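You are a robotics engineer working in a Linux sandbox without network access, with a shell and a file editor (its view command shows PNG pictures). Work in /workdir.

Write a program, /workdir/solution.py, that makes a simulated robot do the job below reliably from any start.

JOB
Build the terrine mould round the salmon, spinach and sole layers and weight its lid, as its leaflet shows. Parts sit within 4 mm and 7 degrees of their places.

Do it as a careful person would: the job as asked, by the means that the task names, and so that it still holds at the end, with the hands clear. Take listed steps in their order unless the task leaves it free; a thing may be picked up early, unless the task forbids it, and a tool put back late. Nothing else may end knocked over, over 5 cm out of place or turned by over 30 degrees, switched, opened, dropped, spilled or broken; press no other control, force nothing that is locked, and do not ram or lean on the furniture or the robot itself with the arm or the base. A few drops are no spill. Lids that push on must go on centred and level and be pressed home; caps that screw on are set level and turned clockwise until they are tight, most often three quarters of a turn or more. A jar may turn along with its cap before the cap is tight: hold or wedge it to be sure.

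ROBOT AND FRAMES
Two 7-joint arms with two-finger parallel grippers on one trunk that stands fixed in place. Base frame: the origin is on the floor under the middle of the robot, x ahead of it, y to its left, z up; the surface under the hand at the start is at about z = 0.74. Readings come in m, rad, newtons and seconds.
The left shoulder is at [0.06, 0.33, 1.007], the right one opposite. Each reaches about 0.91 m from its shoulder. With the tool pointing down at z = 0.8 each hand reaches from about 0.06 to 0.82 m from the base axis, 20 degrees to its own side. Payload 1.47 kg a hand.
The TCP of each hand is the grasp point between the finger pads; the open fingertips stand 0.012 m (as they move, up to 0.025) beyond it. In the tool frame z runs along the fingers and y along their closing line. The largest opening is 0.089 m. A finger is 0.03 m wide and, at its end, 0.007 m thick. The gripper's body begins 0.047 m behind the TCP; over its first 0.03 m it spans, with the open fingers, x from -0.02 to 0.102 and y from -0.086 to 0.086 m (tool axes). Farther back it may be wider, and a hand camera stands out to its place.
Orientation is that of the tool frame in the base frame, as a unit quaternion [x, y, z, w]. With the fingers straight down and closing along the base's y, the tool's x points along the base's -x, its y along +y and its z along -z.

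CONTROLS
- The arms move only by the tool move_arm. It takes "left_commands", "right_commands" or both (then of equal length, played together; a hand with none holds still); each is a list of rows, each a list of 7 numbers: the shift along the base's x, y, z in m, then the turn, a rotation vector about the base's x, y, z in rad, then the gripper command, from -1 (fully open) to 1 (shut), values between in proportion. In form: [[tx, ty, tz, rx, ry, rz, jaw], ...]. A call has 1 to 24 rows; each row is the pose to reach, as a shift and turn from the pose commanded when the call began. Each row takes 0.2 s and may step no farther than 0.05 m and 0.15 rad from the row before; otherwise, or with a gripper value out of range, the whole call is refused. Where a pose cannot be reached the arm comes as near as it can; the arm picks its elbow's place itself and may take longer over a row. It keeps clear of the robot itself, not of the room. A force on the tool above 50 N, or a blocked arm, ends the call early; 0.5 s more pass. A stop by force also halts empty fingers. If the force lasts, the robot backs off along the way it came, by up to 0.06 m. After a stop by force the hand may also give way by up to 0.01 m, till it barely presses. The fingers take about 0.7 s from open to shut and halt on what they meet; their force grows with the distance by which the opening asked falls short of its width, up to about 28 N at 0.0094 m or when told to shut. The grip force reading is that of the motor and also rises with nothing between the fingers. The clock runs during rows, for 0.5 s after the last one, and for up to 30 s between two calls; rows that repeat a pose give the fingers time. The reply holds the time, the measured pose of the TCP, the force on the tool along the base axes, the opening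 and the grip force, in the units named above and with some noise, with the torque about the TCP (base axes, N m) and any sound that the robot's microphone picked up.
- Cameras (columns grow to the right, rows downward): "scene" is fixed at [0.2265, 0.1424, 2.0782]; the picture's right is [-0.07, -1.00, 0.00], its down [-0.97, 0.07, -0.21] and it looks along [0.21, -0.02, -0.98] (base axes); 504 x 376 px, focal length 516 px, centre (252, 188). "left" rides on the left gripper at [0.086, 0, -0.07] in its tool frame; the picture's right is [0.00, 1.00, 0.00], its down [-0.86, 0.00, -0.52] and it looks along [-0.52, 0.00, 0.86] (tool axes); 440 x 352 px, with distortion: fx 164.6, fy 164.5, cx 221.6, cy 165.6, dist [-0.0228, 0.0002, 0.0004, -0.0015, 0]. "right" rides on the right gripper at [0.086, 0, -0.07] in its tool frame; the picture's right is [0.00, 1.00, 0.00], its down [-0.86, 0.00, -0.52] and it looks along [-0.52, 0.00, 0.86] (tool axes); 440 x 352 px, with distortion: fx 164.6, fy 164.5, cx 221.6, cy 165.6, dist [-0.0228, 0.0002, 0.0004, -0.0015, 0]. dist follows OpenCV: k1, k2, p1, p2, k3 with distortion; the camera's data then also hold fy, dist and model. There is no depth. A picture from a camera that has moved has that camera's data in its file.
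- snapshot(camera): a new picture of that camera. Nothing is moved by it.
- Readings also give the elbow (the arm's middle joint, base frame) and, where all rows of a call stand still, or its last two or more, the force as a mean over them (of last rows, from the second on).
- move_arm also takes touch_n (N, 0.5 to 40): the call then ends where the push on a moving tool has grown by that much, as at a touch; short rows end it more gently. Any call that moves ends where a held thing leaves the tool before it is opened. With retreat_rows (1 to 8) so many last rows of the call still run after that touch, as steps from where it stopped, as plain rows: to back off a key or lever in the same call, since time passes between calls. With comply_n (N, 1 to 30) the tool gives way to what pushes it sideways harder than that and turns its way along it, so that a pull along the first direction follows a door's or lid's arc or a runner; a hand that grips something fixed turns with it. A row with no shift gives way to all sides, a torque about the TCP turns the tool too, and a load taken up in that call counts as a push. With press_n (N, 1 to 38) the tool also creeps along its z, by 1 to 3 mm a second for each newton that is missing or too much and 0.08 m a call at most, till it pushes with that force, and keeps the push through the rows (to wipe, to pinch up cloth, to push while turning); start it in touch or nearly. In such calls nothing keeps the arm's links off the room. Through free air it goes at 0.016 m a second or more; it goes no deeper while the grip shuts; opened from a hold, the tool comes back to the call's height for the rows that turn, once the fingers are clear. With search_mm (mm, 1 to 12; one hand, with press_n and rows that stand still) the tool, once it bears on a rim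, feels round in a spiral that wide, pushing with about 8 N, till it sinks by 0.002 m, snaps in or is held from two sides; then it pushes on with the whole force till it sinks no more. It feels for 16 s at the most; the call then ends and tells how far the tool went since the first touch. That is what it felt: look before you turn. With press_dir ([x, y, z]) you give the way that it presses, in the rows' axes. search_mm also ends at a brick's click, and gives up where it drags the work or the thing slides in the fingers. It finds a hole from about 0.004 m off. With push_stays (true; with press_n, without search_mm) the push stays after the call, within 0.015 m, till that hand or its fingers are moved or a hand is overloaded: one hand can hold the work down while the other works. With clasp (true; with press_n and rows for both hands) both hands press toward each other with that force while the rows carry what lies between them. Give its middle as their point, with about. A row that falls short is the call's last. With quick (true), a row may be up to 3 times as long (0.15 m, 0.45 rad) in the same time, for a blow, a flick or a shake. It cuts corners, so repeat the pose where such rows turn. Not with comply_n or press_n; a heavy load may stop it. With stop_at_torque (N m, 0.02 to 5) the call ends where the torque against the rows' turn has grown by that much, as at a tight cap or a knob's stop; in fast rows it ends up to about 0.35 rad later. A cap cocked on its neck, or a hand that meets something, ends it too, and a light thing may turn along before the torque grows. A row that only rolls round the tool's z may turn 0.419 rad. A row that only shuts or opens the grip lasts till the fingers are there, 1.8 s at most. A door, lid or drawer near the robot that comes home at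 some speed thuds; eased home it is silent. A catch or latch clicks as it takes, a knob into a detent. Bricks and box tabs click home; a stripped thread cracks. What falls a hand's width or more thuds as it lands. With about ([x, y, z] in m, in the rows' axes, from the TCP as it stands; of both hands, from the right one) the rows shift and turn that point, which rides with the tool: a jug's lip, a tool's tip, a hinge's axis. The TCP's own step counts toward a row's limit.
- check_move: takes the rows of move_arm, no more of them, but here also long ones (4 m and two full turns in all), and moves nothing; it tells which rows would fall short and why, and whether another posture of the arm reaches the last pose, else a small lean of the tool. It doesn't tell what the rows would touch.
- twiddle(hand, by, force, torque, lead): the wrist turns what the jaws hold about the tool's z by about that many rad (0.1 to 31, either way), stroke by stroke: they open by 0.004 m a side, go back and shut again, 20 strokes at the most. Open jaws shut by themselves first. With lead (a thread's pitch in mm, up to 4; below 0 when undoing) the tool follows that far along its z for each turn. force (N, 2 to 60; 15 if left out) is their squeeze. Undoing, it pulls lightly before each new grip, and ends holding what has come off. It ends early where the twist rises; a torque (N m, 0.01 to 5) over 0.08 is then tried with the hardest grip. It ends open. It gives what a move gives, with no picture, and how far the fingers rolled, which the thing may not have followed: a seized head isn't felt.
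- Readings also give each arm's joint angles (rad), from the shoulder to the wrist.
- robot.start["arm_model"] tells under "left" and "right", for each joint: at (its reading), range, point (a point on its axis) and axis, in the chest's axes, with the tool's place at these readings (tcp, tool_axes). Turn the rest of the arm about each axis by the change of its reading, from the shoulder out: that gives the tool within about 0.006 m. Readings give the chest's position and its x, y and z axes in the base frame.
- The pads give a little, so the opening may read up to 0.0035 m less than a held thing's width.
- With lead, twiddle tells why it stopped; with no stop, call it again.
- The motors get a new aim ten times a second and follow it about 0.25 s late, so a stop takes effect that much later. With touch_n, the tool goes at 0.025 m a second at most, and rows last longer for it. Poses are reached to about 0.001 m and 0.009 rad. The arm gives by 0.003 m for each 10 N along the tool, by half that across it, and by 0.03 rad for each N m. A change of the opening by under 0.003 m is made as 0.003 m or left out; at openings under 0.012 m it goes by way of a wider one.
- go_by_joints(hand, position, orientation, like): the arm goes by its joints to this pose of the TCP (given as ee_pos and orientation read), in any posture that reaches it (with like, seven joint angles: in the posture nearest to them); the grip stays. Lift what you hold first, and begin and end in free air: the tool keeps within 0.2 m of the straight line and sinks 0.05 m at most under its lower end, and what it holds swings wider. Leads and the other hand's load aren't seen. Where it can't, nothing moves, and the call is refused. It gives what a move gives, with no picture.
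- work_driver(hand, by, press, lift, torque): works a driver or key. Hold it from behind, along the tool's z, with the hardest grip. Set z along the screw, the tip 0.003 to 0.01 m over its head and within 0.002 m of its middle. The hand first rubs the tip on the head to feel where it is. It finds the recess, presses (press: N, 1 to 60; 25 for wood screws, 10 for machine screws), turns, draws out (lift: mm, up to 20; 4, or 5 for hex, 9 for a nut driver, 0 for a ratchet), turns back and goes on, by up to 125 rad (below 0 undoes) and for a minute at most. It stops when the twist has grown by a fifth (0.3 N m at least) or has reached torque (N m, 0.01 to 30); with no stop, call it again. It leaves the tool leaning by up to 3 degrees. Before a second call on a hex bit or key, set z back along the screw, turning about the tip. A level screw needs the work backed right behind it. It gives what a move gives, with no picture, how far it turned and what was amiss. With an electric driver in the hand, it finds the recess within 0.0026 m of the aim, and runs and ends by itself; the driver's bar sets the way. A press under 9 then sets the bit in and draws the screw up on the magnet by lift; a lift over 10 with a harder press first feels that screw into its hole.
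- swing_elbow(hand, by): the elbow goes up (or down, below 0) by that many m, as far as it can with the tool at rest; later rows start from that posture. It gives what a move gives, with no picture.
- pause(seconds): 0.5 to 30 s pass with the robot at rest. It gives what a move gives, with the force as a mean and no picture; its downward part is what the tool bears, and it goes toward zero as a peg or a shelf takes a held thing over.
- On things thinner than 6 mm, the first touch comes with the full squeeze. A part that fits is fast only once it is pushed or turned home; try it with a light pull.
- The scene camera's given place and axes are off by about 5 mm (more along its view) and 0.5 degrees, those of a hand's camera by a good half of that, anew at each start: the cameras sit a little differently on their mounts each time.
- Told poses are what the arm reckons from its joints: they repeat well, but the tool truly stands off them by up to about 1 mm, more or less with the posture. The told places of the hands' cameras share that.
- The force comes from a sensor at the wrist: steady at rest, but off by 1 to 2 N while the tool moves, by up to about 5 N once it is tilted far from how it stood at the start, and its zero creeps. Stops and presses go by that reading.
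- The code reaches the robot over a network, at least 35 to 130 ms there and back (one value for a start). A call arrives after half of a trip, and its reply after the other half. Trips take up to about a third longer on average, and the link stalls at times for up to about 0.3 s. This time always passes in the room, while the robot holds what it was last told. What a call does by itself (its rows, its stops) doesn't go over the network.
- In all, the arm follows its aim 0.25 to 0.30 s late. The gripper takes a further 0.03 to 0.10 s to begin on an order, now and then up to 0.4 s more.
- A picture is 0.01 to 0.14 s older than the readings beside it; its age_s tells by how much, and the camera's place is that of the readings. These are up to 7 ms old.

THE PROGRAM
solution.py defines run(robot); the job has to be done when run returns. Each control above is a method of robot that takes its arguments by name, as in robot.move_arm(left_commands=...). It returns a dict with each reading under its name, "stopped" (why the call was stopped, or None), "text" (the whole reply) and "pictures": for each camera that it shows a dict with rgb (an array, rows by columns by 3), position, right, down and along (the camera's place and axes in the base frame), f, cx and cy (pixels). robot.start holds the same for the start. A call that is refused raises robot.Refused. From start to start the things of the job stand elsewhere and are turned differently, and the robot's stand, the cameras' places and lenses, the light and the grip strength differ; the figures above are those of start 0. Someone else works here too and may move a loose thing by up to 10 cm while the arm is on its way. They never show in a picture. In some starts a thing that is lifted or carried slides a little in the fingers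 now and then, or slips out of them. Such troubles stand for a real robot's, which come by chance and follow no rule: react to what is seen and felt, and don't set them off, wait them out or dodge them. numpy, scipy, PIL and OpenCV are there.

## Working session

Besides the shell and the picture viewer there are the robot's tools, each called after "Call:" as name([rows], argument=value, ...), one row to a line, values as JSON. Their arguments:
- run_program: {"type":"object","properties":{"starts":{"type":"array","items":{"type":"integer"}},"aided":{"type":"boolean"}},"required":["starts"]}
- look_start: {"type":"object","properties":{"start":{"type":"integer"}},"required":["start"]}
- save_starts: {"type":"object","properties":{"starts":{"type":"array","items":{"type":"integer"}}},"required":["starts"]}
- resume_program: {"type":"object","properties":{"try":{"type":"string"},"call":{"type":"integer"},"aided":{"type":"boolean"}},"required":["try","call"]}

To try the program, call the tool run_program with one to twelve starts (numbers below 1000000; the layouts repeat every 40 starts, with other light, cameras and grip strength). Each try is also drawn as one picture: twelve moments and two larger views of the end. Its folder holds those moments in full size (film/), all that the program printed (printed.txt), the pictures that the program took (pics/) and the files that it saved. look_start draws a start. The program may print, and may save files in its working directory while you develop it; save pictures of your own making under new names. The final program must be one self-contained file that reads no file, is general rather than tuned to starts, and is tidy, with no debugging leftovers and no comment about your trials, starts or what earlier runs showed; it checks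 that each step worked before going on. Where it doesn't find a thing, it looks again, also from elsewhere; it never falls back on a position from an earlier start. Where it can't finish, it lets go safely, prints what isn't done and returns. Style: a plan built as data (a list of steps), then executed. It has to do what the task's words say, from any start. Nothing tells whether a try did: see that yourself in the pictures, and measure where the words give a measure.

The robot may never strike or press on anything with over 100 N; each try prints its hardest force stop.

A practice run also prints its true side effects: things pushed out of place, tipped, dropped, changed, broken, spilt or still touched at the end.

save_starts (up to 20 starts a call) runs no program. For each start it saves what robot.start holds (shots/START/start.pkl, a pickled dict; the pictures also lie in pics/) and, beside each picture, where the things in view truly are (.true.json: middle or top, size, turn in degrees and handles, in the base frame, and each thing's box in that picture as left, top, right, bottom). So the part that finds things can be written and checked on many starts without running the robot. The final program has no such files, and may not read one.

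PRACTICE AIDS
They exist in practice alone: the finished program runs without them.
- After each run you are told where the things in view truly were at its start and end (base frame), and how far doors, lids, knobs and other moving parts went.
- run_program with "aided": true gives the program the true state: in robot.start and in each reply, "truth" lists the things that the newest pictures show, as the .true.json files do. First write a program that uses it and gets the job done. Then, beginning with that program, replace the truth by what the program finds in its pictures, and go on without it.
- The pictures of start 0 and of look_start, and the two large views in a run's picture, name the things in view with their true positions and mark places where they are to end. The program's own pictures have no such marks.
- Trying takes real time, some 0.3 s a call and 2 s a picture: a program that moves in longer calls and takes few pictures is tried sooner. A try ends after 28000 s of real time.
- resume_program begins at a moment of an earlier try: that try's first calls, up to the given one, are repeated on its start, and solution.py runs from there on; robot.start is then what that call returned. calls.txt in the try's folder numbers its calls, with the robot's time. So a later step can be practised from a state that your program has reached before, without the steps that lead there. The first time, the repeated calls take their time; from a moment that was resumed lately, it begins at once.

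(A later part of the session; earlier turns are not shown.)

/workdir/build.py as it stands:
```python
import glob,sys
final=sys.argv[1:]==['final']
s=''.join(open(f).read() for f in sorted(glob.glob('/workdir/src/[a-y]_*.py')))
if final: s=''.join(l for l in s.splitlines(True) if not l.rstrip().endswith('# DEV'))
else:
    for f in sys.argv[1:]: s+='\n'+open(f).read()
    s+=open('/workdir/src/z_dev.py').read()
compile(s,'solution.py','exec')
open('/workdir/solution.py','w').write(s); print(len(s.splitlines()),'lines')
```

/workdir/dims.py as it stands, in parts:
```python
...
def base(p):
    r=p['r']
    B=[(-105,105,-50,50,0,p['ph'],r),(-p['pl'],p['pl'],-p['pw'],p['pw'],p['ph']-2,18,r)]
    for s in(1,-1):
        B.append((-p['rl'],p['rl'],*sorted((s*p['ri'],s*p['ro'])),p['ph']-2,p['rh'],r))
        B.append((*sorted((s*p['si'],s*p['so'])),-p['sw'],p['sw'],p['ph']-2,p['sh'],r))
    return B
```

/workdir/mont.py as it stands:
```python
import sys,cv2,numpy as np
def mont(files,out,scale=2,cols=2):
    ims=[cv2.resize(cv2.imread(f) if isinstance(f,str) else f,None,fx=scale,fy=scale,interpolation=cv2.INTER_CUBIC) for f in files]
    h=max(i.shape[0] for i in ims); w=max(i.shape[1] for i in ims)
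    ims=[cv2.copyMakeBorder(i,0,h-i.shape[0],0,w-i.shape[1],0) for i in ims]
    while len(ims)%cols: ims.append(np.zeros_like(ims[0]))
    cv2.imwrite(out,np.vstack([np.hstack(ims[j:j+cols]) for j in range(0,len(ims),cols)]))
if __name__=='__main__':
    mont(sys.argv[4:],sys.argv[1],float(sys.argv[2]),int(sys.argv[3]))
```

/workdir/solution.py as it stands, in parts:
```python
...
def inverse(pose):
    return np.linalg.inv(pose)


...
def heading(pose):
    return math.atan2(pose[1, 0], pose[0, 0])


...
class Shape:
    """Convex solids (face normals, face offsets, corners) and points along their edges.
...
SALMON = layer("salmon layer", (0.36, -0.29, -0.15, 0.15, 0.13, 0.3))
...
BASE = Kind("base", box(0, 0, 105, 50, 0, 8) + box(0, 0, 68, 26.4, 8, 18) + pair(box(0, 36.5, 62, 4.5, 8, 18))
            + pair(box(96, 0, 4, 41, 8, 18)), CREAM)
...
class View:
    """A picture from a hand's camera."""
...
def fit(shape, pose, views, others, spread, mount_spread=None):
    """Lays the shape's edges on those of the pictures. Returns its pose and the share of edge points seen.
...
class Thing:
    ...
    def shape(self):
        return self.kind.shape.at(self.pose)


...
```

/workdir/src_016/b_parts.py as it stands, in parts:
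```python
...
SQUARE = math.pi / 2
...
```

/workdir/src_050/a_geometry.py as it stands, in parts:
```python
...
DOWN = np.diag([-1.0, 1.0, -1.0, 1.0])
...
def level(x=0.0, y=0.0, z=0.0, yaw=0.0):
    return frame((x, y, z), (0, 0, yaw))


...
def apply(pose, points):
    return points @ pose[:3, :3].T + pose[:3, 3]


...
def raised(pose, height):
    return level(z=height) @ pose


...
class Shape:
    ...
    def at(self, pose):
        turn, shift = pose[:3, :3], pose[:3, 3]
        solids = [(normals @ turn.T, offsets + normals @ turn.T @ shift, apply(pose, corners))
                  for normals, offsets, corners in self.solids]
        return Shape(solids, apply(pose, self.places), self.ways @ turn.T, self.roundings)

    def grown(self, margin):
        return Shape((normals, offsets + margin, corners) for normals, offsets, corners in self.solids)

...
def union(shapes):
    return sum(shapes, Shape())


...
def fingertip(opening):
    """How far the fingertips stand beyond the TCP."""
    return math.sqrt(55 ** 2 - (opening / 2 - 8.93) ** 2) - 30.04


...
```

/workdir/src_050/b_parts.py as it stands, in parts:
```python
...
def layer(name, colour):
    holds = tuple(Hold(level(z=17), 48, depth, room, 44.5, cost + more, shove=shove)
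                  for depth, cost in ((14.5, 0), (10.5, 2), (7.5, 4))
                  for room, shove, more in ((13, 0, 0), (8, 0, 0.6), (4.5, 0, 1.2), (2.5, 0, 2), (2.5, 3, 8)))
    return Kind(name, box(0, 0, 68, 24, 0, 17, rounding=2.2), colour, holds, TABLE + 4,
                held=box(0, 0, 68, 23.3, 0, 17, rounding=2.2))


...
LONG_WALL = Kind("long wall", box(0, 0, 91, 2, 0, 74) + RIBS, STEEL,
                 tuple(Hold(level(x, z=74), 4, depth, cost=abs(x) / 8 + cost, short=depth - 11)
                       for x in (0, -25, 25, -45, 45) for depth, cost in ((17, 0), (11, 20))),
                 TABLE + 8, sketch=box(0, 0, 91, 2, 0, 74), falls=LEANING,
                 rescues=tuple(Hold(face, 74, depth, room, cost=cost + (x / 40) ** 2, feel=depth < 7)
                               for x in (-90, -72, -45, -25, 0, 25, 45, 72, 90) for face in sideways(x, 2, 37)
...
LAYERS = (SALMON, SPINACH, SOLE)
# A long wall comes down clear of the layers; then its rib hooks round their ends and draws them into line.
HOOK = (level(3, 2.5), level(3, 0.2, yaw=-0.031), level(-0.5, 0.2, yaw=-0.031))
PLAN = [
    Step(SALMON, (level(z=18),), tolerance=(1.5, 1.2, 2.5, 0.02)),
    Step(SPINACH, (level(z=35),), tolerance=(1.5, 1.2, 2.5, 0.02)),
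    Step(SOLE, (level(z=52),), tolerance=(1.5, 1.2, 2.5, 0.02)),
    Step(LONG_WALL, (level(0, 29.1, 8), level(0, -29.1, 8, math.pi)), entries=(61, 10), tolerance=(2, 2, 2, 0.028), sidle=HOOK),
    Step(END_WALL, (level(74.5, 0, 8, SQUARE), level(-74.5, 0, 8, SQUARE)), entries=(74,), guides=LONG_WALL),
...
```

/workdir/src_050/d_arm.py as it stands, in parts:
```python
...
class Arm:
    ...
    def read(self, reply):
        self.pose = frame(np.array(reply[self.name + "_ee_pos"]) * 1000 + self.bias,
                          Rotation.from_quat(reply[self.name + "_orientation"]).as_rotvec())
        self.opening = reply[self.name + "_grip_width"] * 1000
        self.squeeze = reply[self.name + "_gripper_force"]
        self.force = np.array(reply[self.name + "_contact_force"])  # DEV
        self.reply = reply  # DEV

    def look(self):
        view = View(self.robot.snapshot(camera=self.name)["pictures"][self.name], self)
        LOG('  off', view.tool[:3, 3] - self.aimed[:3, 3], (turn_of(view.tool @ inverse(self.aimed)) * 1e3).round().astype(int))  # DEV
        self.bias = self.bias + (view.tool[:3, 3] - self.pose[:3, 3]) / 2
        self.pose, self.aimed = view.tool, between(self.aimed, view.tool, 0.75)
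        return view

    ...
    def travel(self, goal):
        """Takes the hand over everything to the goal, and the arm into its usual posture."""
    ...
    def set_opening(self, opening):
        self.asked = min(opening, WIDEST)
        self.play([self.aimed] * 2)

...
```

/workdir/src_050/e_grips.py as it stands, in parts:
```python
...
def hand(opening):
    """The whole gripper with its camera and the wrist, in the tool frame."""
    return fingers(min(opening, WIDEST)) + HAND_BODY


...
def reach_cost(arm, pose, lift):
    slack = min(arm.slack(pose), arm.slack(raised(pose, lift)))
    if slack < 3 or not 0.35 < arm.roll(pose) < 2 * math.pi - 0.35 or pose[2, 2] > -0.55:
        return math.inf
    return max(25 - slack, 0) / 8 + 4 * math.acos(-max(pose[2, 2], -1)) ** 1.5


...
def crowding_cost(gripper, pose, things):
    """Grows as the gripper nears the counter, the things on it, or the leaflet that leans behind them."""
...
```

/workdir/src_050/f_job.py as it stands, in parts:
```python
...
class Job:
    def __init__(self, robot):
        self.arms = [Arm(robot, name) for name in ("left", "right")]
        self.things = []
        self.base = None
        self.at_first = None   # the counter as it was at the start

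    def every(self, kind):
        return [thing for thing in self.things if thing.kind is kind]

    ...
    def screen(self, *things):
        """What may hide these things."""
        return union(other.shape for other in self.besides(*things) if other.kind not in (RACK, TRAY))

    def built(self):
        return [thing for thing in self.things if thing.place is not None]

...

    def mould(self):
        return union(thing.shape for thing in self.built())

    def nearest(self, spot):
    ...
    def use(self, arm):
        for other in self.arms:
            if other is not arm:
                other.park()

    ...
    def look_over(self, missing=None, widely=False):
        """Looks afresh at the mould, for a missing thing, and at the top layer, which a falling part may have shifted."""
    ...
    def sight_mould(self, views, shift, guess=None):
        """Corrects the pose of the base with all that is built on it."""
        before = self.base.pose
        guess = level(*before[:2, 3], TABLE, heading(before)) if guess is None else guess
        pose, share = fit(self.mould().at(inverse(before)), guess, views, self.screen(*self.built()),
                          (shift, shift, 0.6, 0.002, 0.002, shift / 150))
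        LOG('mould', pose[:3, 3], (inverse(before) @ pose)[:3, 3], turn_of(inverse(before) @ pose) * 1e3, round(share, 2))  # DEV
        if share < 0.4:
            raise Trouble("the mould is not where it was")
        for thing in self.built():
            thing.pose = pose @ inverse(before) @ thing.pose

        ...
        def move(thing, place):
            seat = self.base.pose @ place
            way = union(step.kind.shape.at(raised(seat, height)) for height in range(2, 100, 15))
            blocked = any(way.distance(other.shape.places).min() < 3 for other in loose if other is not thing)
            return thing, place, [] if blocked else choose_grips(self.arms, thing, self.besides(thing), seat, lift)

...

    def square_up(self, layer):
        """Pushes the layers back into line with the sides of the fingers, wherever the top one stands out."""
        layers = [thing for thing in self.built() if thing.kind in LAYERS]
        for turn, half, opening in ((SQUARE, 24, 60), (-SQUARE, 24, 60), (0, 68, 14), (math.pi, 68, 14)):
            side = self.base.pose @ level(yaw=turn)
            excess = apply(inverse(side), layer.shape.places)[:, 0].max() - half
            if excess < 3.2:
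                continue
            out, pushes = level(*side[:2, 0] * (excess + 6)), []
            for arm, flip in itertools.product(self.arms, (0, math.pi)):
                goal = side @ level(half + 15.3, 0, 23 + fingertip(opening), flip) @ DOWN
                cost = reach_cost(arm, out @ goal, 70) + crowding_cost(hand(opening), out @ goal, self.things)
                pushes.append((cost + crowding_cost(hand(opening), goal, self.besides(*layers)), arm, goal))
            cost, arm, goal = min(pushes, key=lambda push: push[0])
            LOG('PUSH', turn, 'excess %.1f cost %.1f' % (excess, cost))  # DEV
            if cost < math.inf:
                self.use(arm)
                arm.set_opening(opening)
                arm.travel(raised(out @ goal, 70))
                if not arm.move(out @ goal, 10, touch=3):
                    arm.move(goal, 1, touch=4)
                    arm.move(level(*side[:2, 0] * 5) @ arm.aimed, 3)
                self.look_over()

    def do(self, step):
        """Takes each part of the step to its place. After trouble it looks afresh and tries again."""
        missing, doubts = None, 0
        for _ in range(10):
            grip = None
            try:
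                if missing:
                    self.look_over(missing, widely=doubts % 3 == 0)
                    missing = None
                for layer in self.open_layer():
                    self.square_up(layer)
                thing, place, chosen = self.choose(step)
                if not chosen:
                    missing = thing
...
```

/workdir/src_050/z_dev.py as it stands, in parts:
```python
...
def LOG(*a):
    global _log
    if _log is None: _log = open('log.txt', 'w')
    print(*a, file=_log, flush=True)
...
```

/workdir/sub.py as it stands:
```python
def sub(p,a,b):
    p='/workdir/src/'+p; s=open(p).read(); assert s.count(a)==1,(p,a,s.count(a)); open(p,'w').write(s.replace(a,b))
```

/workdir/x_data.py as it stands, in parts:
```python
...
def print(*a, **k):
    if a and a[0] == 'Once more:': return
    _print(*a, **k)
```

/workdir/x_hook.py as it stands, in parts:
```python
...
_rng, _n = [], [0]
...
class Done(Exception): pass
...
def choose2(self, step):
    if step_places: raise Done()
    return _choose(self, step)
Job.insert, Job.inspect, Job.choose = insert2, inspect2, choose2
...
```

```bash
cd /workdir && cat src/z_dev.py; echo -----; cat replay.py; echo ----; cat sub.py; ls src; grep -n "DEV" src/f_job.py | cut -c1-220
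```

```text
# ---- development only
import re, pickle as _pickle, traceback as _tb, time as _time
np.set_printoptions(precision=1, suppress=True, linewidth=250)
_log = None
def LOG(*a):
    global _log
    if _log is None: _log = open('log.txt', 'w')
    print(*a, file=_log, flush=True)
_views, _fits = [], []
_fit = fit
def fit(shape, pose, views, others, spread, mount_spread=None):
    before = [(v.arm.mount.copy(), None) for v in views]
    r = _fit(shape, pose, views, others, spread, mount_spread)
    import sys
    _fits.append(dict(who=(sys._getframe(3) if sys._getframe(1).f_code.co_name=='<genexpr>' else sys._getframe(1)).f_code.co_name, shape=(shape.solids, shape.places.astype('f4'), shape.ways.astype('f4'), shape.roundings.astype('f4')), pose=pose, views=[v.id for v in views], arms=before, others=others.solids, spread=spread, mount_spread=mount_spread, result=r))
    return r
_look = Arm.look
def _look2(self):
    v = _look(self); v.id = len(_views)
    _views.append(dict(picture=v.lens, name=self.name, opening=self.opening, mount=self.mount))
    LOG('  look', v.id, 'fit#', len(_fits))
    return v
Arm.look = _look2
_run = run
def run(robot):
    t0 = _time.process_time()
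    try:
        _run(robot)
    except Exception:
        LOG(_tb.format_exc()); print(_tb.format_exc()[-600:])
    import resource; LOG('cpu', round(_time.process_time() - t0), 'rss', resource.getrusage(0).ru_maxrss // 1024)
    _pickle.dump((_views, _fits), open('rec.pkl', 'wb'))
-----
from dev import *
import dev, os
def pic(d,n):
    f=glob.glob(f'/workdir/runs/{d}/pics/{n:03d}_*.png')[0]
    p=json.load(open(f[:-3]+'json')); p['rgb']=cv2.imread(f)[...,::-1].copy(); p['name']=f.split('_')[-1][:-4]; return p
def numbers(d): return sorted(int(os.path.basename(f)[:3]) for f in glob.glob(f'/workdir/runs/{d}/pics/*.png') if not os.path.basename(f).startswith('000'))
class Rob:
    def __init__(s,d): s.start=pickle.load(open('/workdir/shots/0/start.pkl','rb')); s.d=d
def mkjob(d):
    job=Job(Rob(d)); arms={a.name:a for a in job.arms}; N=numbers(d)
    def views(ns):
        out=[]
        for n in ns:
            p=pic(d,n); a=arms[p['name']]; a.opening=88.8; out.append(View(p,a))
        return out
    job.views=views; job.queue=list(N)
    def take(k):
        ns=job.queue[:k]; del job.queue[:k]; return views(ns)
    job.survey=lambda: take(6); job.look_around=lambda *a: take(3)
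    job.take_stock()
    return job
def load_state(d,f):
    job=Job(Rob(d)); arms={a.name:a for a in job.arms}
    T,M=pickle.load(open(f,'rb'))
    K={k.name:k for k in KN.values()}
    job.things=[Thing(K[n],p,pl) for n,p,pl in T]; job.base=job.things[0]
    for a,m in zip(job.arms,M): a.mount=m
    def views(ns):
        out=[]
        for n in ns:
            p=pic(d,n); a=arms[p['name']]; a.opening=88.8; out.append(View(p,a))
        return out
    job.views=views
    return job
def crop(v,shapes,spot,k=4,r=75,others=None):
    im=overlay(v,shapes,k=k,mask=False); c=(v.project(np.array(spot,float))*k).astype(int); R=r*k
    im=cv2.copyMakeBorder(im,R,R,R,R,0); return im[max(c[1],0):max(c[1],0)+2*R,max(c[0],0):max(c[0],0)+2*R]
----
def sub(p,a,b):
    p='/workdir/src/'+p; s=open(p).read(); assert s.count(a)==1,(p,a,s.count(a)); open(p,'w').write(s.replace(a,b))
a_geometry.py
b_parts.py
c_vision.py
d_arm.py
e_grips.py
f_job.py
z_dev.py
143:        LOG('locate', kind.name, apply(best.pose, kind.shape.middle), 'tilt %.0f' % np.degrees(np.arccos(min(best.pose[2, 2], 1))), round(np.degrees(heading(best.pose))), round(best.merit, 2))  # DEV
156:        LOG('calibrate', arm.name, self.base.pose[:3, 3], round(share, 2), (inverse(CAMERA_MOUNT) @ arm.mount)[:3, 3], turn_of(inverse(CAMERA_MOUNT) @ arm.mount) * 1e3)  # DEV
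183:        LOG('rack', rack.pose[:3, 3], round(np.degrees(heading(rack.pose))), _)  # DEV
221:                LOG('settled', foot, round(stray, 1))  # DEV
255:        LOG('sight', kind.name, pose[:3, 3], pose[:3, 3] - thing.pose[:3, 3], turn_of(pose @ inverse(thing.pose)) * 1e3, round(share, 2))  # DEV
266:        LOG('mould', pose[:3, 3], (inverse(before) @ pose)[:3, 3], turn_of(inverse(before) @ pose) * 1e3, round(share, 2))  # DEV
278:        LOG('load', thing.kind.name, slide, '%.2f/%.2f' % (scores.max(), scores[abs(drops - slide) > 2.5].max()))  # DEV
303:        for grip in chosen: LOG('\nCHOOSE', thing.kind.name, thing.pose[:3, 3], place[:3, 3], grip.arm.name, 'cost %.1f' % grip.cost, 'tilt %.0f' % np.degrees(np.arcsin((inverse(grip.hold.face) @ grip.tool)[2, 0])), 
352:        LOG('slip', slip[:3, 3], turn_of(slip) * 1e3, 'w %.1f/%.1f' % (arm.opening, arm.squeeze))  # DEV
414:            LOG('guide', misfit(guide, self.base.pose @ guide.place) * (1, 1, 1, 1e3), round(_, 2))  # DEV
441:                LOG('entry', entry, nudge, touched, 'height %.1f' % reached())  # DEV
454:        LOG('seat', touched, 'height %.1f' % reached())  # DEV
486:        LOG('INSPECT', thing.kind.name, round(share, 2), misfit(thing, self.base.pose @ place) * (1, 1, 1, 1e3), 'top %.1f' % apply(inverse(self.base.pose @ place) @ thing.pose, np.array([0, 0, 74]))[1] if kind is LO
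517:            LOG('PUSH', turn, 'excess %.1f cost %.1f' % (excess, cost))  # DEV
552:                LOG('TROUBLE', trouble)  # DEV
```

```bash
cd /workdir && python3 build.py final && sed -n 1,25p dev.py | cut -c1-200; cat > g1.py <<'E'
import pickle,sys,numpy as np
from solution import *
np.set_printoptions(precision=1,suppress=True,linewidth=200)
class A: pass
def load(d):
    V,F=pickle.load(open(f'runs/{d}/rec.pkl','rb')); return V,F
def view(V,i,mount):
    a=A(); a.opening=V[i]['opening']; a.mount=mount; return View(V[i]['picture'],a)
nb=len(BASE.shape.places); nl=len(SALMON.shape.places)
for d in sys.argv[1:]:
    V,F=load(d); rows=[]
    ms=[f for f in F if f['who']=='sight_mould']
    ref=ms[1]['result'][0]
    for f in ms:
        so,pl,wa,ro=f['shape']
        if len(so)<9: continue
        if len(so)>27: continue
        keep=np.ones(len(pl),bool); keep[nb:nb+3*nl]=False
        so2=[(n,o+(1.0 if 6<=k<9 else 0),c) for k,(n,o,c) in enumerate(so)]
        vs=[view(V,i,m[0]) for i,m in zip(f['views'],f['arms'])]
        p,s=fit(Shape(so2,pl[keep].astype(float),wa[keep].astype(float),ro[keep].astype(float)),f['pose'],vs,Shape(f['others']),f['spread'])
        e1=inverse(ref)@f['result'][0]; e2=inverse(ref)@p
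        rows.append([*e1[:2,3],heading(e1)*100,f['result'][1]*10,*e2[:2,3],heading(e2)*100,s*10,len(vs),V[f['views'][0]]['name']=='left'])
    rows=np.array(rows)
    if len(sys.argv)==2: print(rows)
    print(d,len(rows),'with',rows[:,:3].std(0),'share %.1f min %.1f'%(rows[:,3].mean(),rows[:,3].min()),'| without',rows[:,4:7].std(0),'share %.1f min %.1f'%(rows[:,7].mean(),rows[:,7].min()),'| maxdiff',abs(rows[:,:3]-rows[:,4:7]).max(0))
E
python3 g1.py 052_start313 | head -45; python3 g1.py $(cd runs; ls -d 046_* 052_start316 052_start317 051_start317)
```

```text
1390 lines
import glob,pickle,json,numpy as np,cv2,time,sys
from mont import mont
for f in sorted(glob.glob('/workdir/src/[a-y]_*.py')): exec(compile(open(f).read(),f,'exec'))
LOG=lambda *a:None
np.set_printoptions(precision=2,suppress=True,linewidth=200)
class FakeArm:
    def __init__(s,name,mount=None):
        s.name=name; s.opening=9; s.offset=np.eye(4)
        s.told_mount=np.eye(4); s.told_mount[:3,:3]=np.array([[0,1,0],[-.8557,0,-.5175],[-.5175,0,.8557]]).T; s.told_mount[:3,3]=[86,.9,-70]
        if mount is not None: s.told_mount=mount
        s.mount=CAMERA_MOUNT.copy()
def tool_of(st,h):
    T=np.eye(4);T[:3,:3]=Rotation.from_quat(st[h+'_orientation']).as_matrix();T[:3,3]=np.array(st[h+'_ee_pos'])*1e3;return T
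KN={'fillet tray':TRAY,'mould base':BASE,'draining rack':RACK,'salmon layer':SALMON,'spinach layer':SPINACH,'sole layer':SOLE,'long wall':LONG_WALL,'end wall':END_WALL,'wall clamp':CLAMP,'press lid':L
def true_pose(t):
    k=KN[t['name']]; return level(t['centre'][0]*1e3,t['centre'][1]*1e3,t['foot_top_z'][0]*1e3,np.radians(t['yaw']+(90 if k is CLAMP else 0)))
def load7(i):
    S,st,cams=pickle.load(open(f'/workdir/runs/007_start{i}/shots.pkl','rb'))
    arms={h:FakeArm(h,inverse(tool_of(st,h))@camera_pose(cams[h])) for h in('left','right')}
    V=[];T=[]
    for tag,h,p,w,tr in S:
        arms[h].opening=w*1e3; v=View(p,arms[h]); v.tag=tag; V.append(v)
        for t in tr:
            if not any(o['name']==t['name'] and np.linalg.norm(np.subtract(o['centre'],t['centre']))<.005 for o in T): T.append(t)
    return arms,V,T
[[ -1.3  -0.6   1.1   6.4  -1.4  -0.4   1.1   6.3   1.    0. ]
 [ -1.1  -0.9   1.2   4.9  -1.3  -0.6   0.9   8.    1.    0. ]
 [ -0.6  -0.1   0.9   6.5  -0.7  -0.1   0.7   7.4   1.    0. ]
 [ -0.6  -0.4   1.    6.5  -0.6  -0.    0.8   6.9   1.    0. ]
 [ -0.9  -0.8   0.8   5.4  -0.8  -0.4   0.4   7.    2.    0. ]
 [ -0.8   0.2   2.3   6.5  -0.6  -0.3   0.5   7.1   1.    1. ]
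 [ -0.4   0.6   2.3   6.1  -0.4   0.5   2.    6.3   1.    1. ]
 [  0.1   0.2   1.8   6.1   0.2   0.1   1.6   6.5   1.    1. ]
 [  0.7   0.3   1.1   5.5   0.6   0.3   1.1   5.8   1.    1. ]
 [  0.1  -0.3   0.8   5.4  -0.1  -0.2   0.8   5.8   2.    1. ]
 [  0.9  -0.8   3.3   5.4   0.6   1.1   0.9   6.6   1.    0. ]
 [  0.6  -0.5   3.    4.9   0.4   0.4   2.    6.1   1.    0. ]
 [  0.7  -0.5   3.    4.6   0.2   1.4   0.8   6.3   1.    0. ]
 [  0.7  -0.2   2.7   3.9   0.3  -1.1   0.9   5.5   1.    0. ]
 [  0.1   0.5   0.3   5.1  -0.9   0.5   0.2   5.6   3.    0. ]
 [  0.3  -0.3   0.5   6.1   0.5  -0.2   0.4   6.1   1.    0. ]
 [  0.2  -0.2   0.3   6.5   0.3  -0.2   0.3   7.2   1.    0. ]
 [ -0.1   0.2   0.3   5.8  -0.1   0.2   0.2   5.9   1.    0. ]
 [  0.2  -0.2   0.2   5.1   0.3  -0.3   0.2   5.7   1.    0. ]
 [  0.2  -0.5   0.2   5.3   0.3  -0.5   0.3   5.7   2.    0. ]
 [  0.1  -2.    0.7   5.7   0.8  -0.5  -1.4   5.1   1.    0. ]
 [ -0.1  -1.5   1.4   5.2   0.1  -2.1   0.8   5.9   1.    0. ]
 [  0.   -2.    0.9   5.    0.1  -2.1   0.7   5.6   1.    0. ]
 [  0.4  -1.7   0.7   4.    0.3  -1.5   0.6   4.1   1.    0. ]
 [  0.1  -3.1   0.8   3.8   0.3  -5.3   0.4   4.7   2.    0. ]
 [ -0.3  -3.6   0.5   4.3  -0.6  -3.7   0.5   4.1   3.    0. ]
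 [ -0.4  -4.2   0.3   4.1  -0.2  -2.2  -0.    4.1   3.    0. ]
 [  0.5  -4.4   0.2   5.3   0.6  -8.2   0.    6.8   1.    0. ]
 [  0.2  -4.6   0.2   5.1   0.3  -4.9   0.2   5.2   1.    0. ]
 [  0.3  -4.5   0.3   4.6   0.4  -4.7   0.2   4.8   1.    0. ]
 [  0.3  -4.5   0.2   4.7   0.4  -4.5   0.    5.    1.    0. ]
 [  0.2  -4.3   0.2   5.1   0.4  -4.5   0.    5.    1.    0. ]
 [  0.4  -4.5   0.1   4.9   0.4  -4.6   0.2   5.1   1.    0. ]
 [  0.3  -4.3   0.2   4.8   0.3  -4.1   0.2   4.9   1.    0. ]
 [  0.3  -3.7   0.1   4.9   0.3  -3.6   0.1   5.1   1.    0. ]
 [  0.6  -3.4   0.    4.7   0.5  -3.3   0.1   5.    1.    0. ]
 [  0.7  -3.2   0.1   4.7   0.7  -3.3   0.1   4.8   1.    0. ]
 [  0.5  -3.3  -0.    5.1   0.5  -3.3  -0.1   5.5   1.    0. ]
 [  0.4  -4.2  -0.1   4.7   0.4  -5.    0.    5.    1.    0. ]
 [  0.4  -4.5   0.    5.    0.5  -4.8   0.    5.    1.    0. ]
 [  0.3  -4.9   0.    5.2   0.3  -4.9   0.    5.4   1.    0. ]
 [  0.5  -5.2   0.1   4.8   0.5  -5.2   0.    5.2   1.    0. ]
 [  0.2  -5.    0.2   5.4   0.3  -5.1   0.1   5.4   1.    0. ]
 [  0.4  -5.1   0.1   5.3   0.4  -5.1   0.1   5.4   1.    0. ]
 [  0.1  -5.3   0.1   5.    0.2  -5.3   0.1   5.3   1.    0. ]
046_start280 13 with [0.2 0.3 0.1] share 7.0 min 6.6 | without [0.2 0.2 0.1] share 7.4 min 6.1 | maxdiff [0.2 0.3 0.1]
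046_start281 16 with [0.2 0.3 0.2] share 6.3 min 5.4 | without [0.2 0.3 0.2] share 6.7 min 6.0 | maxdiff [0.2 0.5 0.5]
046_start282 13 with [0.2 0.5 0.4] share 6.4 min 5.5 | without [0.2 0.5 0.4] share 6.8 min 5.1 | maxdiff [0.3 0.5 0.3]
046_start283 13 with [0.4 0.5 0.2] share 7.1 min 5.7 | without [0.4 0.5 0.2] share 7.6 min 6.3 | maxdiff [0.2 0.4 0.5]
046_start284 13 with [0.8 0.4 0.2] share 7.0 min 5.9 | without [0.8 0.5 0.2] share 7.4 min 6.0 | maxdiff [0.4 0.3 0.2]
046_start285 13 with [0.3 0.4 0.4] share 7.0 min 6.2 | without [0.3 0.4 0.3] share 7.4 min 6.7 | maxdiff [0.2 0.2 0.2]
046_start286 13 with [0.2 0.3 0.2] share 6.8 min 5.9 | without [0.2 0.3 0.2] share 7.4 min 6.5 | maxdiff [0.3 0.4 0.3]
046_start287 19 with [0.3 0.4 0.3] share 6.7 min 4.6 | without [0.2 0.3 0.3] share 7.1 min 5.4 | maxdiff [0.8 0.2 0.2]
051_start317 15 with [0.3 0.6 0.3] share 5.4 min 4.1 | without [0.3 0.5 0.3] share 6.4 min 4.7 | maxdiff [0.1 0.9 0.8]
052_start316 25 with [0.4 0.6 0.2] share 6.4 min 5.0 | without [0.4 0.7 0.5] share 7.1 min 5.5 | maxdiff [0.4 1.6 2.7]
052_start317 20 with [0.3 0.7 0.3] share 5.6 min 4.7 | without [0.2 0.8 0.3] share 6.5 min 5.1 | maxdiff [0.3 1.9 0.8]
```

```bash
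cd /workdir && sed -e 's/keep\[nb:nb+3\*nl\]=False/keep[nb:]=False/' -e 's/(1.0 if 6<=k<9 else 0)/(1.0 if 6<=k else 0)/' -e "s/f\['pose'\],vs/(p if rows else f['pose']),vs/" g1.py > g2.py && python3 g2.py 052_start313 | head -60 | awk 'NR>8' ; python3 g2.py $(cd runs; ls -d 046_* 052_start316 052_start317 051_start317 051_start312 051_start313)
```

```text
 [  0.7   0.3   1.1   5.5  -0.3   0.1   0.6   7.9   1.    1. ]
 [  0.1  -0.3   0.8   5.4  -0.2  -0.2   0.5   7.4   2.    1. ]
 [  0.9  -0.8   3.3   5.4   0.6  -0.5  -0.2   7.6   1.    0. ]
 [  0.6  -0.5   3.    4.9   0.3  -0.2  -0.1   8.9   1.    0. ]
 [  0.7  -0.5   3.    4.6   0.2  -0.4   0.1   6.1   1.    0. ]
 [  0.7  -0.2   2.7   3.9   0.3  -0.3  -0.    5.7   1.    0. ]
 [  0.1   0.5   0.3   5.1  -1.   -1.2   0.7   5.8   3.    0. ]
 [  0.3  -0.3   0.5   6.1   0.5  -0.6  -0.1   7.4   1.    0. ]
 [  0.2  -0.2   0.3   6.5   0.3  -0.4  -0.1   8.6   1.    0. ]
 [ -0.1   0.2   0.3   5.8   0.1  -0.3   0.2   7.1   1.    0. ]
 [  0.2  -0.2   0.2   5.1   0.5  -0.3  -0.1   6.7   1.    0. ]
 [  0.2  -0.5   0.2   5.3   0.6  -0.6   0.2   6.8   2.    0. ]
 [  0.1  -2.    0.7   5.7   0.7  -0.2  -0.    5.3   1.    0. ]
 [ -0.1  -1.5   1.4   5.2   0.3   0.2  -0.1   7.    1.    0. ]
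 [  0.   -2.    0.9   5.    0.3   0.1  -0.1   6.6   1.    0. ]
 [  0.4  -1.7   0.7   4.    0.2  -0.1   0.1   7.2   1.    0. ]
 [  0.1  -3.1   0.8   3.8   0.4   0.6   0.1   5.9   2.    0. ]
 [ -0.3  -3.6   0.5   4.3  -0.9   0.4  -0.1   5.4   3.    0. ]
 [ -0.4  -4.2   0.3   4.1  -1.   -0.9   0.7   5.2   3.    0. ]
 [  0.5  -4.4   0.2   5.3   0.7  -0.3   1.    8.    1.    0. ]
 [  0.2  -4.6   0.2   5.1   0.1  -0.2   0.9   6.9   1.    0. ]
 [  0.3  -4.5   0.3   4.6   0.1  -0.    1.1   7.    1.    0. ]
 [  0.3  -4.5   0.2   4.7   0.4  -0.1   1.    7.    1.    0. ]
 [  0.2  -4.3   0.2   5.1   0.4   0.1   1.    7.4   1.    0. ]
 [  0.4  -4.5   0.1   4.9   0.3  -0.1   0.9   6.5   1.    0. ]
 [  0.3  -4.3   0.2   4.8   0.3   0.    0.6   7.4   1.    0. ]
 [  0.3  -3.7   0.1   4.9   0.2   0.1   0.7   6.7   1.    0. ]
 [  0.6  -3.4   0.    4.7   0.5   0.2   0.7   7.2   1.    0. ]
 [  0.7  -3.2   0.1   4.7   0.7   0.1   0.5   6.3   1.    0. ]
 [  0.5  -3.3  -0.    5.1   0.5  -0.    0.2   7.    1.    0. ]
 [  0.4  -4.2  -0.1   4.7   0.4  -0.4   0.2   7.    1.    0. ]
 [  0.4  -4.5   0.    5.    0.5  -0.6   0.7   6.7   1.    0. ]
 [  0.3  -4.9   0.    5.2   0.1  -0.4   0.9   6.6   1.    0. ]
 [  0.5  -5.2   0.1   4.8   0.4  -0.5   0.8   6.5   1.    0. ]
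 [  0.2  -5.    0.2   5.4   0.3  -0.7   1.    6.6   1.    0. ]
 [  0.4  -5.1   0.1   5.3   0.3  -0.6   0.8   7.    1.    0. ]
 [  0.1  -5.3   0.1   5.    0.   -0.6   0.8   6.1   1.    0. ]
 [  0.5  -5.1   0.1   5.    0.5  -0.6   0.5   6.5   1.    0. ]
 [  0.3  -4.9   0.2   5.3   0.4  -0.9   0.5   7.6   1.    0. ]
 [  0.3  -5.1   0.1   5.3   0.2  -0.5   0.5   7.4   1.    0. ]
 [ -0.6  -8.    0.8   5.   -0.9  -0.6   0.8   5.3   3.    0. ]
 [ -0.4  -8.2   0.7   6.   -1.   -1.3   0.4   5.2   3.    0. ]
 [  0.6  -8.4   0.3   6.1   1.2  -0.5   1.5   8.    1.    0. ]
 [ -0.   -8.1   0.2   5.9   0.6  -0.5   1.5   6.6   1.    0. ]
 [  0.3  -8.3   0.2   6.    0.5  -0.5   1.4   7.2   1.    0. ]
 [  0.1  -8.2   0.2   6.    0.3  -0.5   1.2   7.2   1.    0. ]
 [  0.3  -8.3   0.3   5.9   0.5  -0.5   1.3   7.4   1.    0. ]
 [  0.1  -8.7   0.3   6.1   0.5  -0.8   1.3   7.2   1.    0. ]
 [  0.2  -8.3   0.3   6.1   0.5  -0.5   1.3   7.4   1.    0. ]
 [  0.1  -8.5   0.3   6.    0.3  -0.6   1.2   7.4   1.    0. ]
 [  0.3  -8.5   0.3   6.4   0.3  -0.5   1.3   7.4   1.    0. ]
 [ -0.1  -8.4   0.2   6.    0.2  -0.6   1.2   6.9   1.    0. ]
046_start280 13 with [0.2 0.3 0.1] share 7.0 min 6.6 | without [0.1 0.4 0.1] share 7.5 min 6.7 | maxdiff [0.4 0.5 0.4]
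046_start281 16 with [0.2 0.3 0.2] share 6.3 min 5.4 | without [0.2 0.5 0.2] share 7.2 min 6.2 | maxdiff [0.2 0.7 0.7]
046_start282 13 with [0.2 0.5 0.4] share 6.4 min 5.5 | without [0.2 0.7 0.4] share 7.0 min 5.3 | maxdiff [0.4 2.4 0.7]
046_start283 13 with [0.4 0.5 0.2] share 7.1 min 5.7 | without [0.4 0.6 0.2] share 8.2 min 6.4 | maxdiff [0.4 0.4 0.6]
046_start284 13 with [0.8 0.4 0.2] share 7.0 min 5.9 | without [0.4 0.4 0.2] share 7.8 min 6.5 | maxdiff [1.3 0.4 0.5]
046_start285 13 with [0.3 0.4 0.4] share 7.0 min 6.2 | without [0.4 0.6 0.2] share 7.5 min 6.7 | maxdiff [0.5 0.9 1.4]
046_start286 13 with [0.2 0.3 0.2] share 6.8 min 5.9 | without [0.2 0.4 0.1] share 7.7 min 6.3 | maxdiff [0.4 0.5 0.5]
046_start287 19 with [0.3 0.4 0.3] share 6.7 min 4.6 | without [0.3 0.4 0.2] share 7.7 min 7.0 | maxdiff [0.8 0.8 0.9]
051_start312 16 with [0.3 0.5 0.4] share 6.2 min 4.9 | without [0.3 0.5 0.6] share 7.7 min 5.9 | maxdiff [0.2 0.5 0.8]
051_start313 10 with [0.5 0.3 0.2] share 6.2 min 5.5 | without [0.1 0.5 0.4] share 7.5 min 6.2 | maxdiff [1.3 0.9 1.2]
051_start317 15 with [0.3 0.6 0.3] share 5.4 min 4.1 | without [0.4 0.5 0.3] share 7.6 min 5.7 | maxdiff [0.4 0.9 0.8]
052_start316 25 with [0.4 0.6 0.2] share 6.4 min 5.0 | without [0.4 0.5 0.2] share 8.1 min 6.6 | maxdiff [0.4 2.5 0.5]
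052_start317 20 with [0.3 0.7 0.3] share 5.6 min 4.7 | without [0.3 0.4 0.2] share 7.8 min 5.7 | maxdiff [0.3 1.6 1.3]
```

```bash
cd /workdir && python3 - <<'E'
from sub import sub
import re
sub('f_job.py', """        self.at_first = None   # the counter as it was at the start
""", """        self.at_first = None   # the counter as it was at the start
        self.shaky = False     # whether a long wall is astray on the base, so that all round it may have shifted
""")
sub('f_job.py', """        pose, share = fit(self.mould().at(inverse(before)), guess, views, self.screen(*self.built()),
                          (shift, shift, 0.6, 0.002, 0.002, shift / 150))
""", """        shape = self.base.shape + self.mould(self.base).grown(1) if self.shaky else self.mould()
        pose, share = fit(shape.at(inverse(before)), guess, views, self.screen(*self.built()),
                          (shift, shift, 0.6, 0.002, 0.002, shift / 150))
""")
sub('f_job.py', """    def mould(self):
        return union(thing.shape for thing in self.built())
""", """    def mould(self, *without):
        return union(thing.shape for thing in self.built() if thing not in without)
""")
s=open('src/f_job.py').read()
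a=s.index("    def square_up(self, layer):"); b=s.index("    def do(self, step):")
new='''    def push_layers(self, turn, half, opening, excess):
        """Pushes the layers with the sides of the fingers till they reach so far from the middle in that direction."""
        def pose(tip, flip, gap=0.3):
            return self.base.pose @ level(yaw=turn) @ level(half + 15 + gap, 0, tip + fingertip(opening), flip) @ DOWN

        def cost(arm, tip, flip):
            ready, others = pose(tip, flip, excess + 6), [thing for thing in self.things if thing.kind not in LAYERS]
            return (tip / 5 + reach_cost(arm, ready, 70) + crowding_cost(hand(opening), ready, self.things)
                    + crowding_cost(hand(opening), pose(tip, flip), others))

        arm, *way = min(itertools.product(self.arms, (23, 44.5), (0, math.pi)), key=lambda push: cost(*push))
        LOG('PUSH', turn, arm.name, way, 'excess %.1f cost %.1f' % (excess, cost(arm, *way)))  # DEV
        if cost(arm, *way) < math.inf:
            self.use(arm)
            arm.set_opening(opening)
            arm.travel(raised(pose(*way, excess + 6), 70))
            self.sight_mould([arm.look()], 1.5)
            if not arm.move(pose(*way, excess + 6), 10, touch=3):
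                arm.move(pose(*way), 1, touch=4)
                arm.move(pose(*way, excess + 6), 3)
            self.look_over()

    def square_up(self, layer):
        """Lines the layers up wherever the top one stands out; and at both ends if they may hold a long wall off."""
        for turn, half, opening in ((SQUARE, 24, 60), (-SQUARE, 24, 60), (0, 68, 12), (math.pi, 68, 12)):
            excess = apply(inverse(self.base.pose @ level(yaw=turn)), layer.shape.places)[:, 0].max() - half
            if excess > 3.2 or self.shaky and half == 68:
                self.push_layers(turn, half, opening, max(excess, 3))

'''
s=s[:a]+new+s[b:]
open('src/f_job.py','w').write(s)
sub('f_job.py', """        for _ in range(10):
            grip = None
""", """        for _ in range(12):
            grip = None
            self.shaky = any(wall.place is None and np.linalg.norm((wall.pose - self.base.pose)[:2, 3]) < 45
                             for wall in self.every(LONG_WALL))
""")
sub('b_parts.py', "HOOK = (level(3, 2.5), level(3, 0.2, yaw=-0.031), level(-0.5, 0.2, yaw=-0.031))", "HOOK = (level(4, 3), level(4, 1, yaw=-0.055), level(0.2, 1, yaw=-0.055))")
h=open('x_hook.py').read()
h=h.replace("    if step_places: raise Done()\n","    _n.append(0)\n    if step_places or len(_n) > 9: raise Done()\n")
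open('x_hookA.py','w').write(h+"PLAN[3] = replace(PLAN[3], sidle=(level(3, 2.5), level(3, 0.2, yaw=-0.031), level(-0.5, 0.2, yaw=-0.031)))\n")
open('x_hook.py','w').write(h)
E
python3 build.py final && python3 lint.py 2>/dev/null; python3 build.py x_hookA.py
```

```text
1399 lines
unused def run
attrs never read set()
long lines []
[]
1484 lines
```

Call:
run_program(starts=[313,316], aided=true)

```text
start 313: the program ran to its end; ended at 472 s after 252 calls; force stops 0; side effects: none; picture: runs/053_start313/film.png
truly, at the start (base frame, m): mould base middle [0.657, -0.145, 0.749], turned -40.0 degrees; long wall middle [0.62, 0.115, 0.785], turned -90.0 degrees; end wall middle [0.572, 0.16, 0.785], turned -90.0 degrees; wall clamp middle [0.727, 0.169, 0.757], turned -7.0 degrees; long wall middle [0.668, 0.115, 0.785], turned -90.0 degrees; end wall middle [0.572, 0.07, 0.785], turned -90.0 degrees; wall clamp middle [0.45, -0.017, 0.757], turned -37.0 degrees; salmon layer middle [0.675, -0.365, 0.752], turned -90.0 degrees; spinach layer middle [0.753, -0.364, 0.752], turned -90.0 degrees; sole layer middle [0.597, -0.365, 0.752], turned -90.0 degrees; press lid middle [0.472, -0.138, 0.759], turned 62.0 degrees; press weight middle [0.754, 0.07, 0.755], turned -146.0 degrees; press weight middle [0.743, 0.004, 0.755], turned -109.0 degrees; draining rack middle [0.596, 0.115, 0.75], turned -90.0 degrees; fillet tray middle [0.675, -0.365, 0.744], turned -90.0 degrees; wire rack middle [0.506, 0.39, 0.755], turned -90.0 degrees
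truly, at the end (base frame, m): mould base middle [0.657, -0.145, 0.749], turned -40.0 degrees; long wall middle [0.675, -0.122, 0.785], turned -40.0 degrees; end wall middle [0.572, 0.16, 0.785], turned -90.0 degrees; wall clamp middle [0.727, 0.169, 0.757], turned -7.0 degrees; long wall middle [0.637, -0.167, 0.785], turned 140.0 degrees; end wall middle [0.572, 0.07, 0.785], turned -90.0 degrees; wall clamp middle [0.45, -0.017, 0.757], turned -37.0 degrees; sole layer middle [0.656, -0.144, 0.8], turned -41.0 degrees; press lid middle [0.472, -0.138, 0.759], turned 62.0 degrees; press weight middle [0.754, 0.07, 0.755], turned -146.0 degrees; press weight middle [0.743, 0.004, 0.755], turned -109.0 degrees; wire rack middle [0.506, 0.39, 0.755], turned -90.0 degrees; spirit burner middle [0.556, 0.537, 0.758], turned -90.0 degrees; sardine middle [0.483, 0.673, 0.752], turned -90.0 degrees; sardine tray middle [0.511, 0.673, 0.744], turned -90.0 degrees; sardine middle [0.539, 0.673, 0.752], turned -90.0 degrees
-1.7 2.1 -1.5 | 0.3 | 4.1 1.1 | 0.2 -0.0 The mould is built.

start 316: the program ran to its end; ended at 490 s after 249 calls; force stops 0; side effects: none; picture: runs/053_start316/film.png
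truly, at the start (base frame, m): mould base middle [0.609, -0.024, 0.749], turned -92.0 degrees; long wall middle [0.648, 0.24, 0.785], turned -92.0 degrees; end wall middle [0.602, 0.287, 0.785], turned -92.0 degrees; wall clamp middle [0.466, 0.104, 0.757], turned -29.0 degrees; long wall middle [0.696, 0.239, 0.785], turned -92.0 degrees; end wall middle [0.599, 0.197, 0.785], turned -92.0 degrees; wall clamp middle [0.463, 0.245, 0.757], turned -164.0 degrees; salmon layer middle [0.654, -0.258, 0.752], turned -85.0 degrees; spinach layer middle [0.731, -0.251, 0.752], turned -85.0 degrees; sole layer middle [0.576, -0.265, 0.752], turned -85.0 degrees; press lid middle [0.481, -0.037, 0.759], turned 91.0 degrees; press weight middle [0.809, 0.152, 0.755], turned 13.0 degrees; press weight middle [0.706, -0.113, 0.755], turned -114.0 degrees; draining rack middle [0.624, 0.241, 0.75], turned -92.0 degrees
truly, at the end (base frame, m): mould base middle [0.609, -0.024, 0.749], turned -92.0 degrees; long wall middle [0.579, -0.023, 0.785], turned 88.0 degrees; end wall middle [0.602, 0.287, 0.785], turned -92.0 degrees; wall clamp middle [0.466, 0.104, 0.757], turned -29.0 degrees; long wall middle [0.637, -0.026, 0.785], turned -93.0 degrees; end wall middle [0.599, 0.197, 0.785], turned -92.0 degrees; wall clamp middle [0.463, 0.245, 0.757], turned -164.0 degrees; spinach layer middle [0.609, -0.025, 0.783], turned -91.0 degrees; sole layer middle [0.608, -0.024, 0.8], turned -92.0 degrees; press lid middle [0.481, -0.037, 0.759], turned 91.0 degrees; press weight middle [0.809, 0.152, 0.755], turned 13.0 degrees; press weight middle [0.706, -0.113, 0.755], turned -114.0 degrees; wire rack middle [0.506, 0.49, 0.755], turned -90.0 degrees; wood chip cup middle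 [0.474, 0.637, 0.75], turned -90.0 degrees; spirit burner middle [0.556, 0.637, 0.758], turned -90.0 degrees; drip plate middle [0.666, 0.495, 0.757], turned -90.0 degrees
0.9 -0.8 -2.2 | 0.3 | 4.2 2.0 | 0.3 0.1 The mould is built.
```

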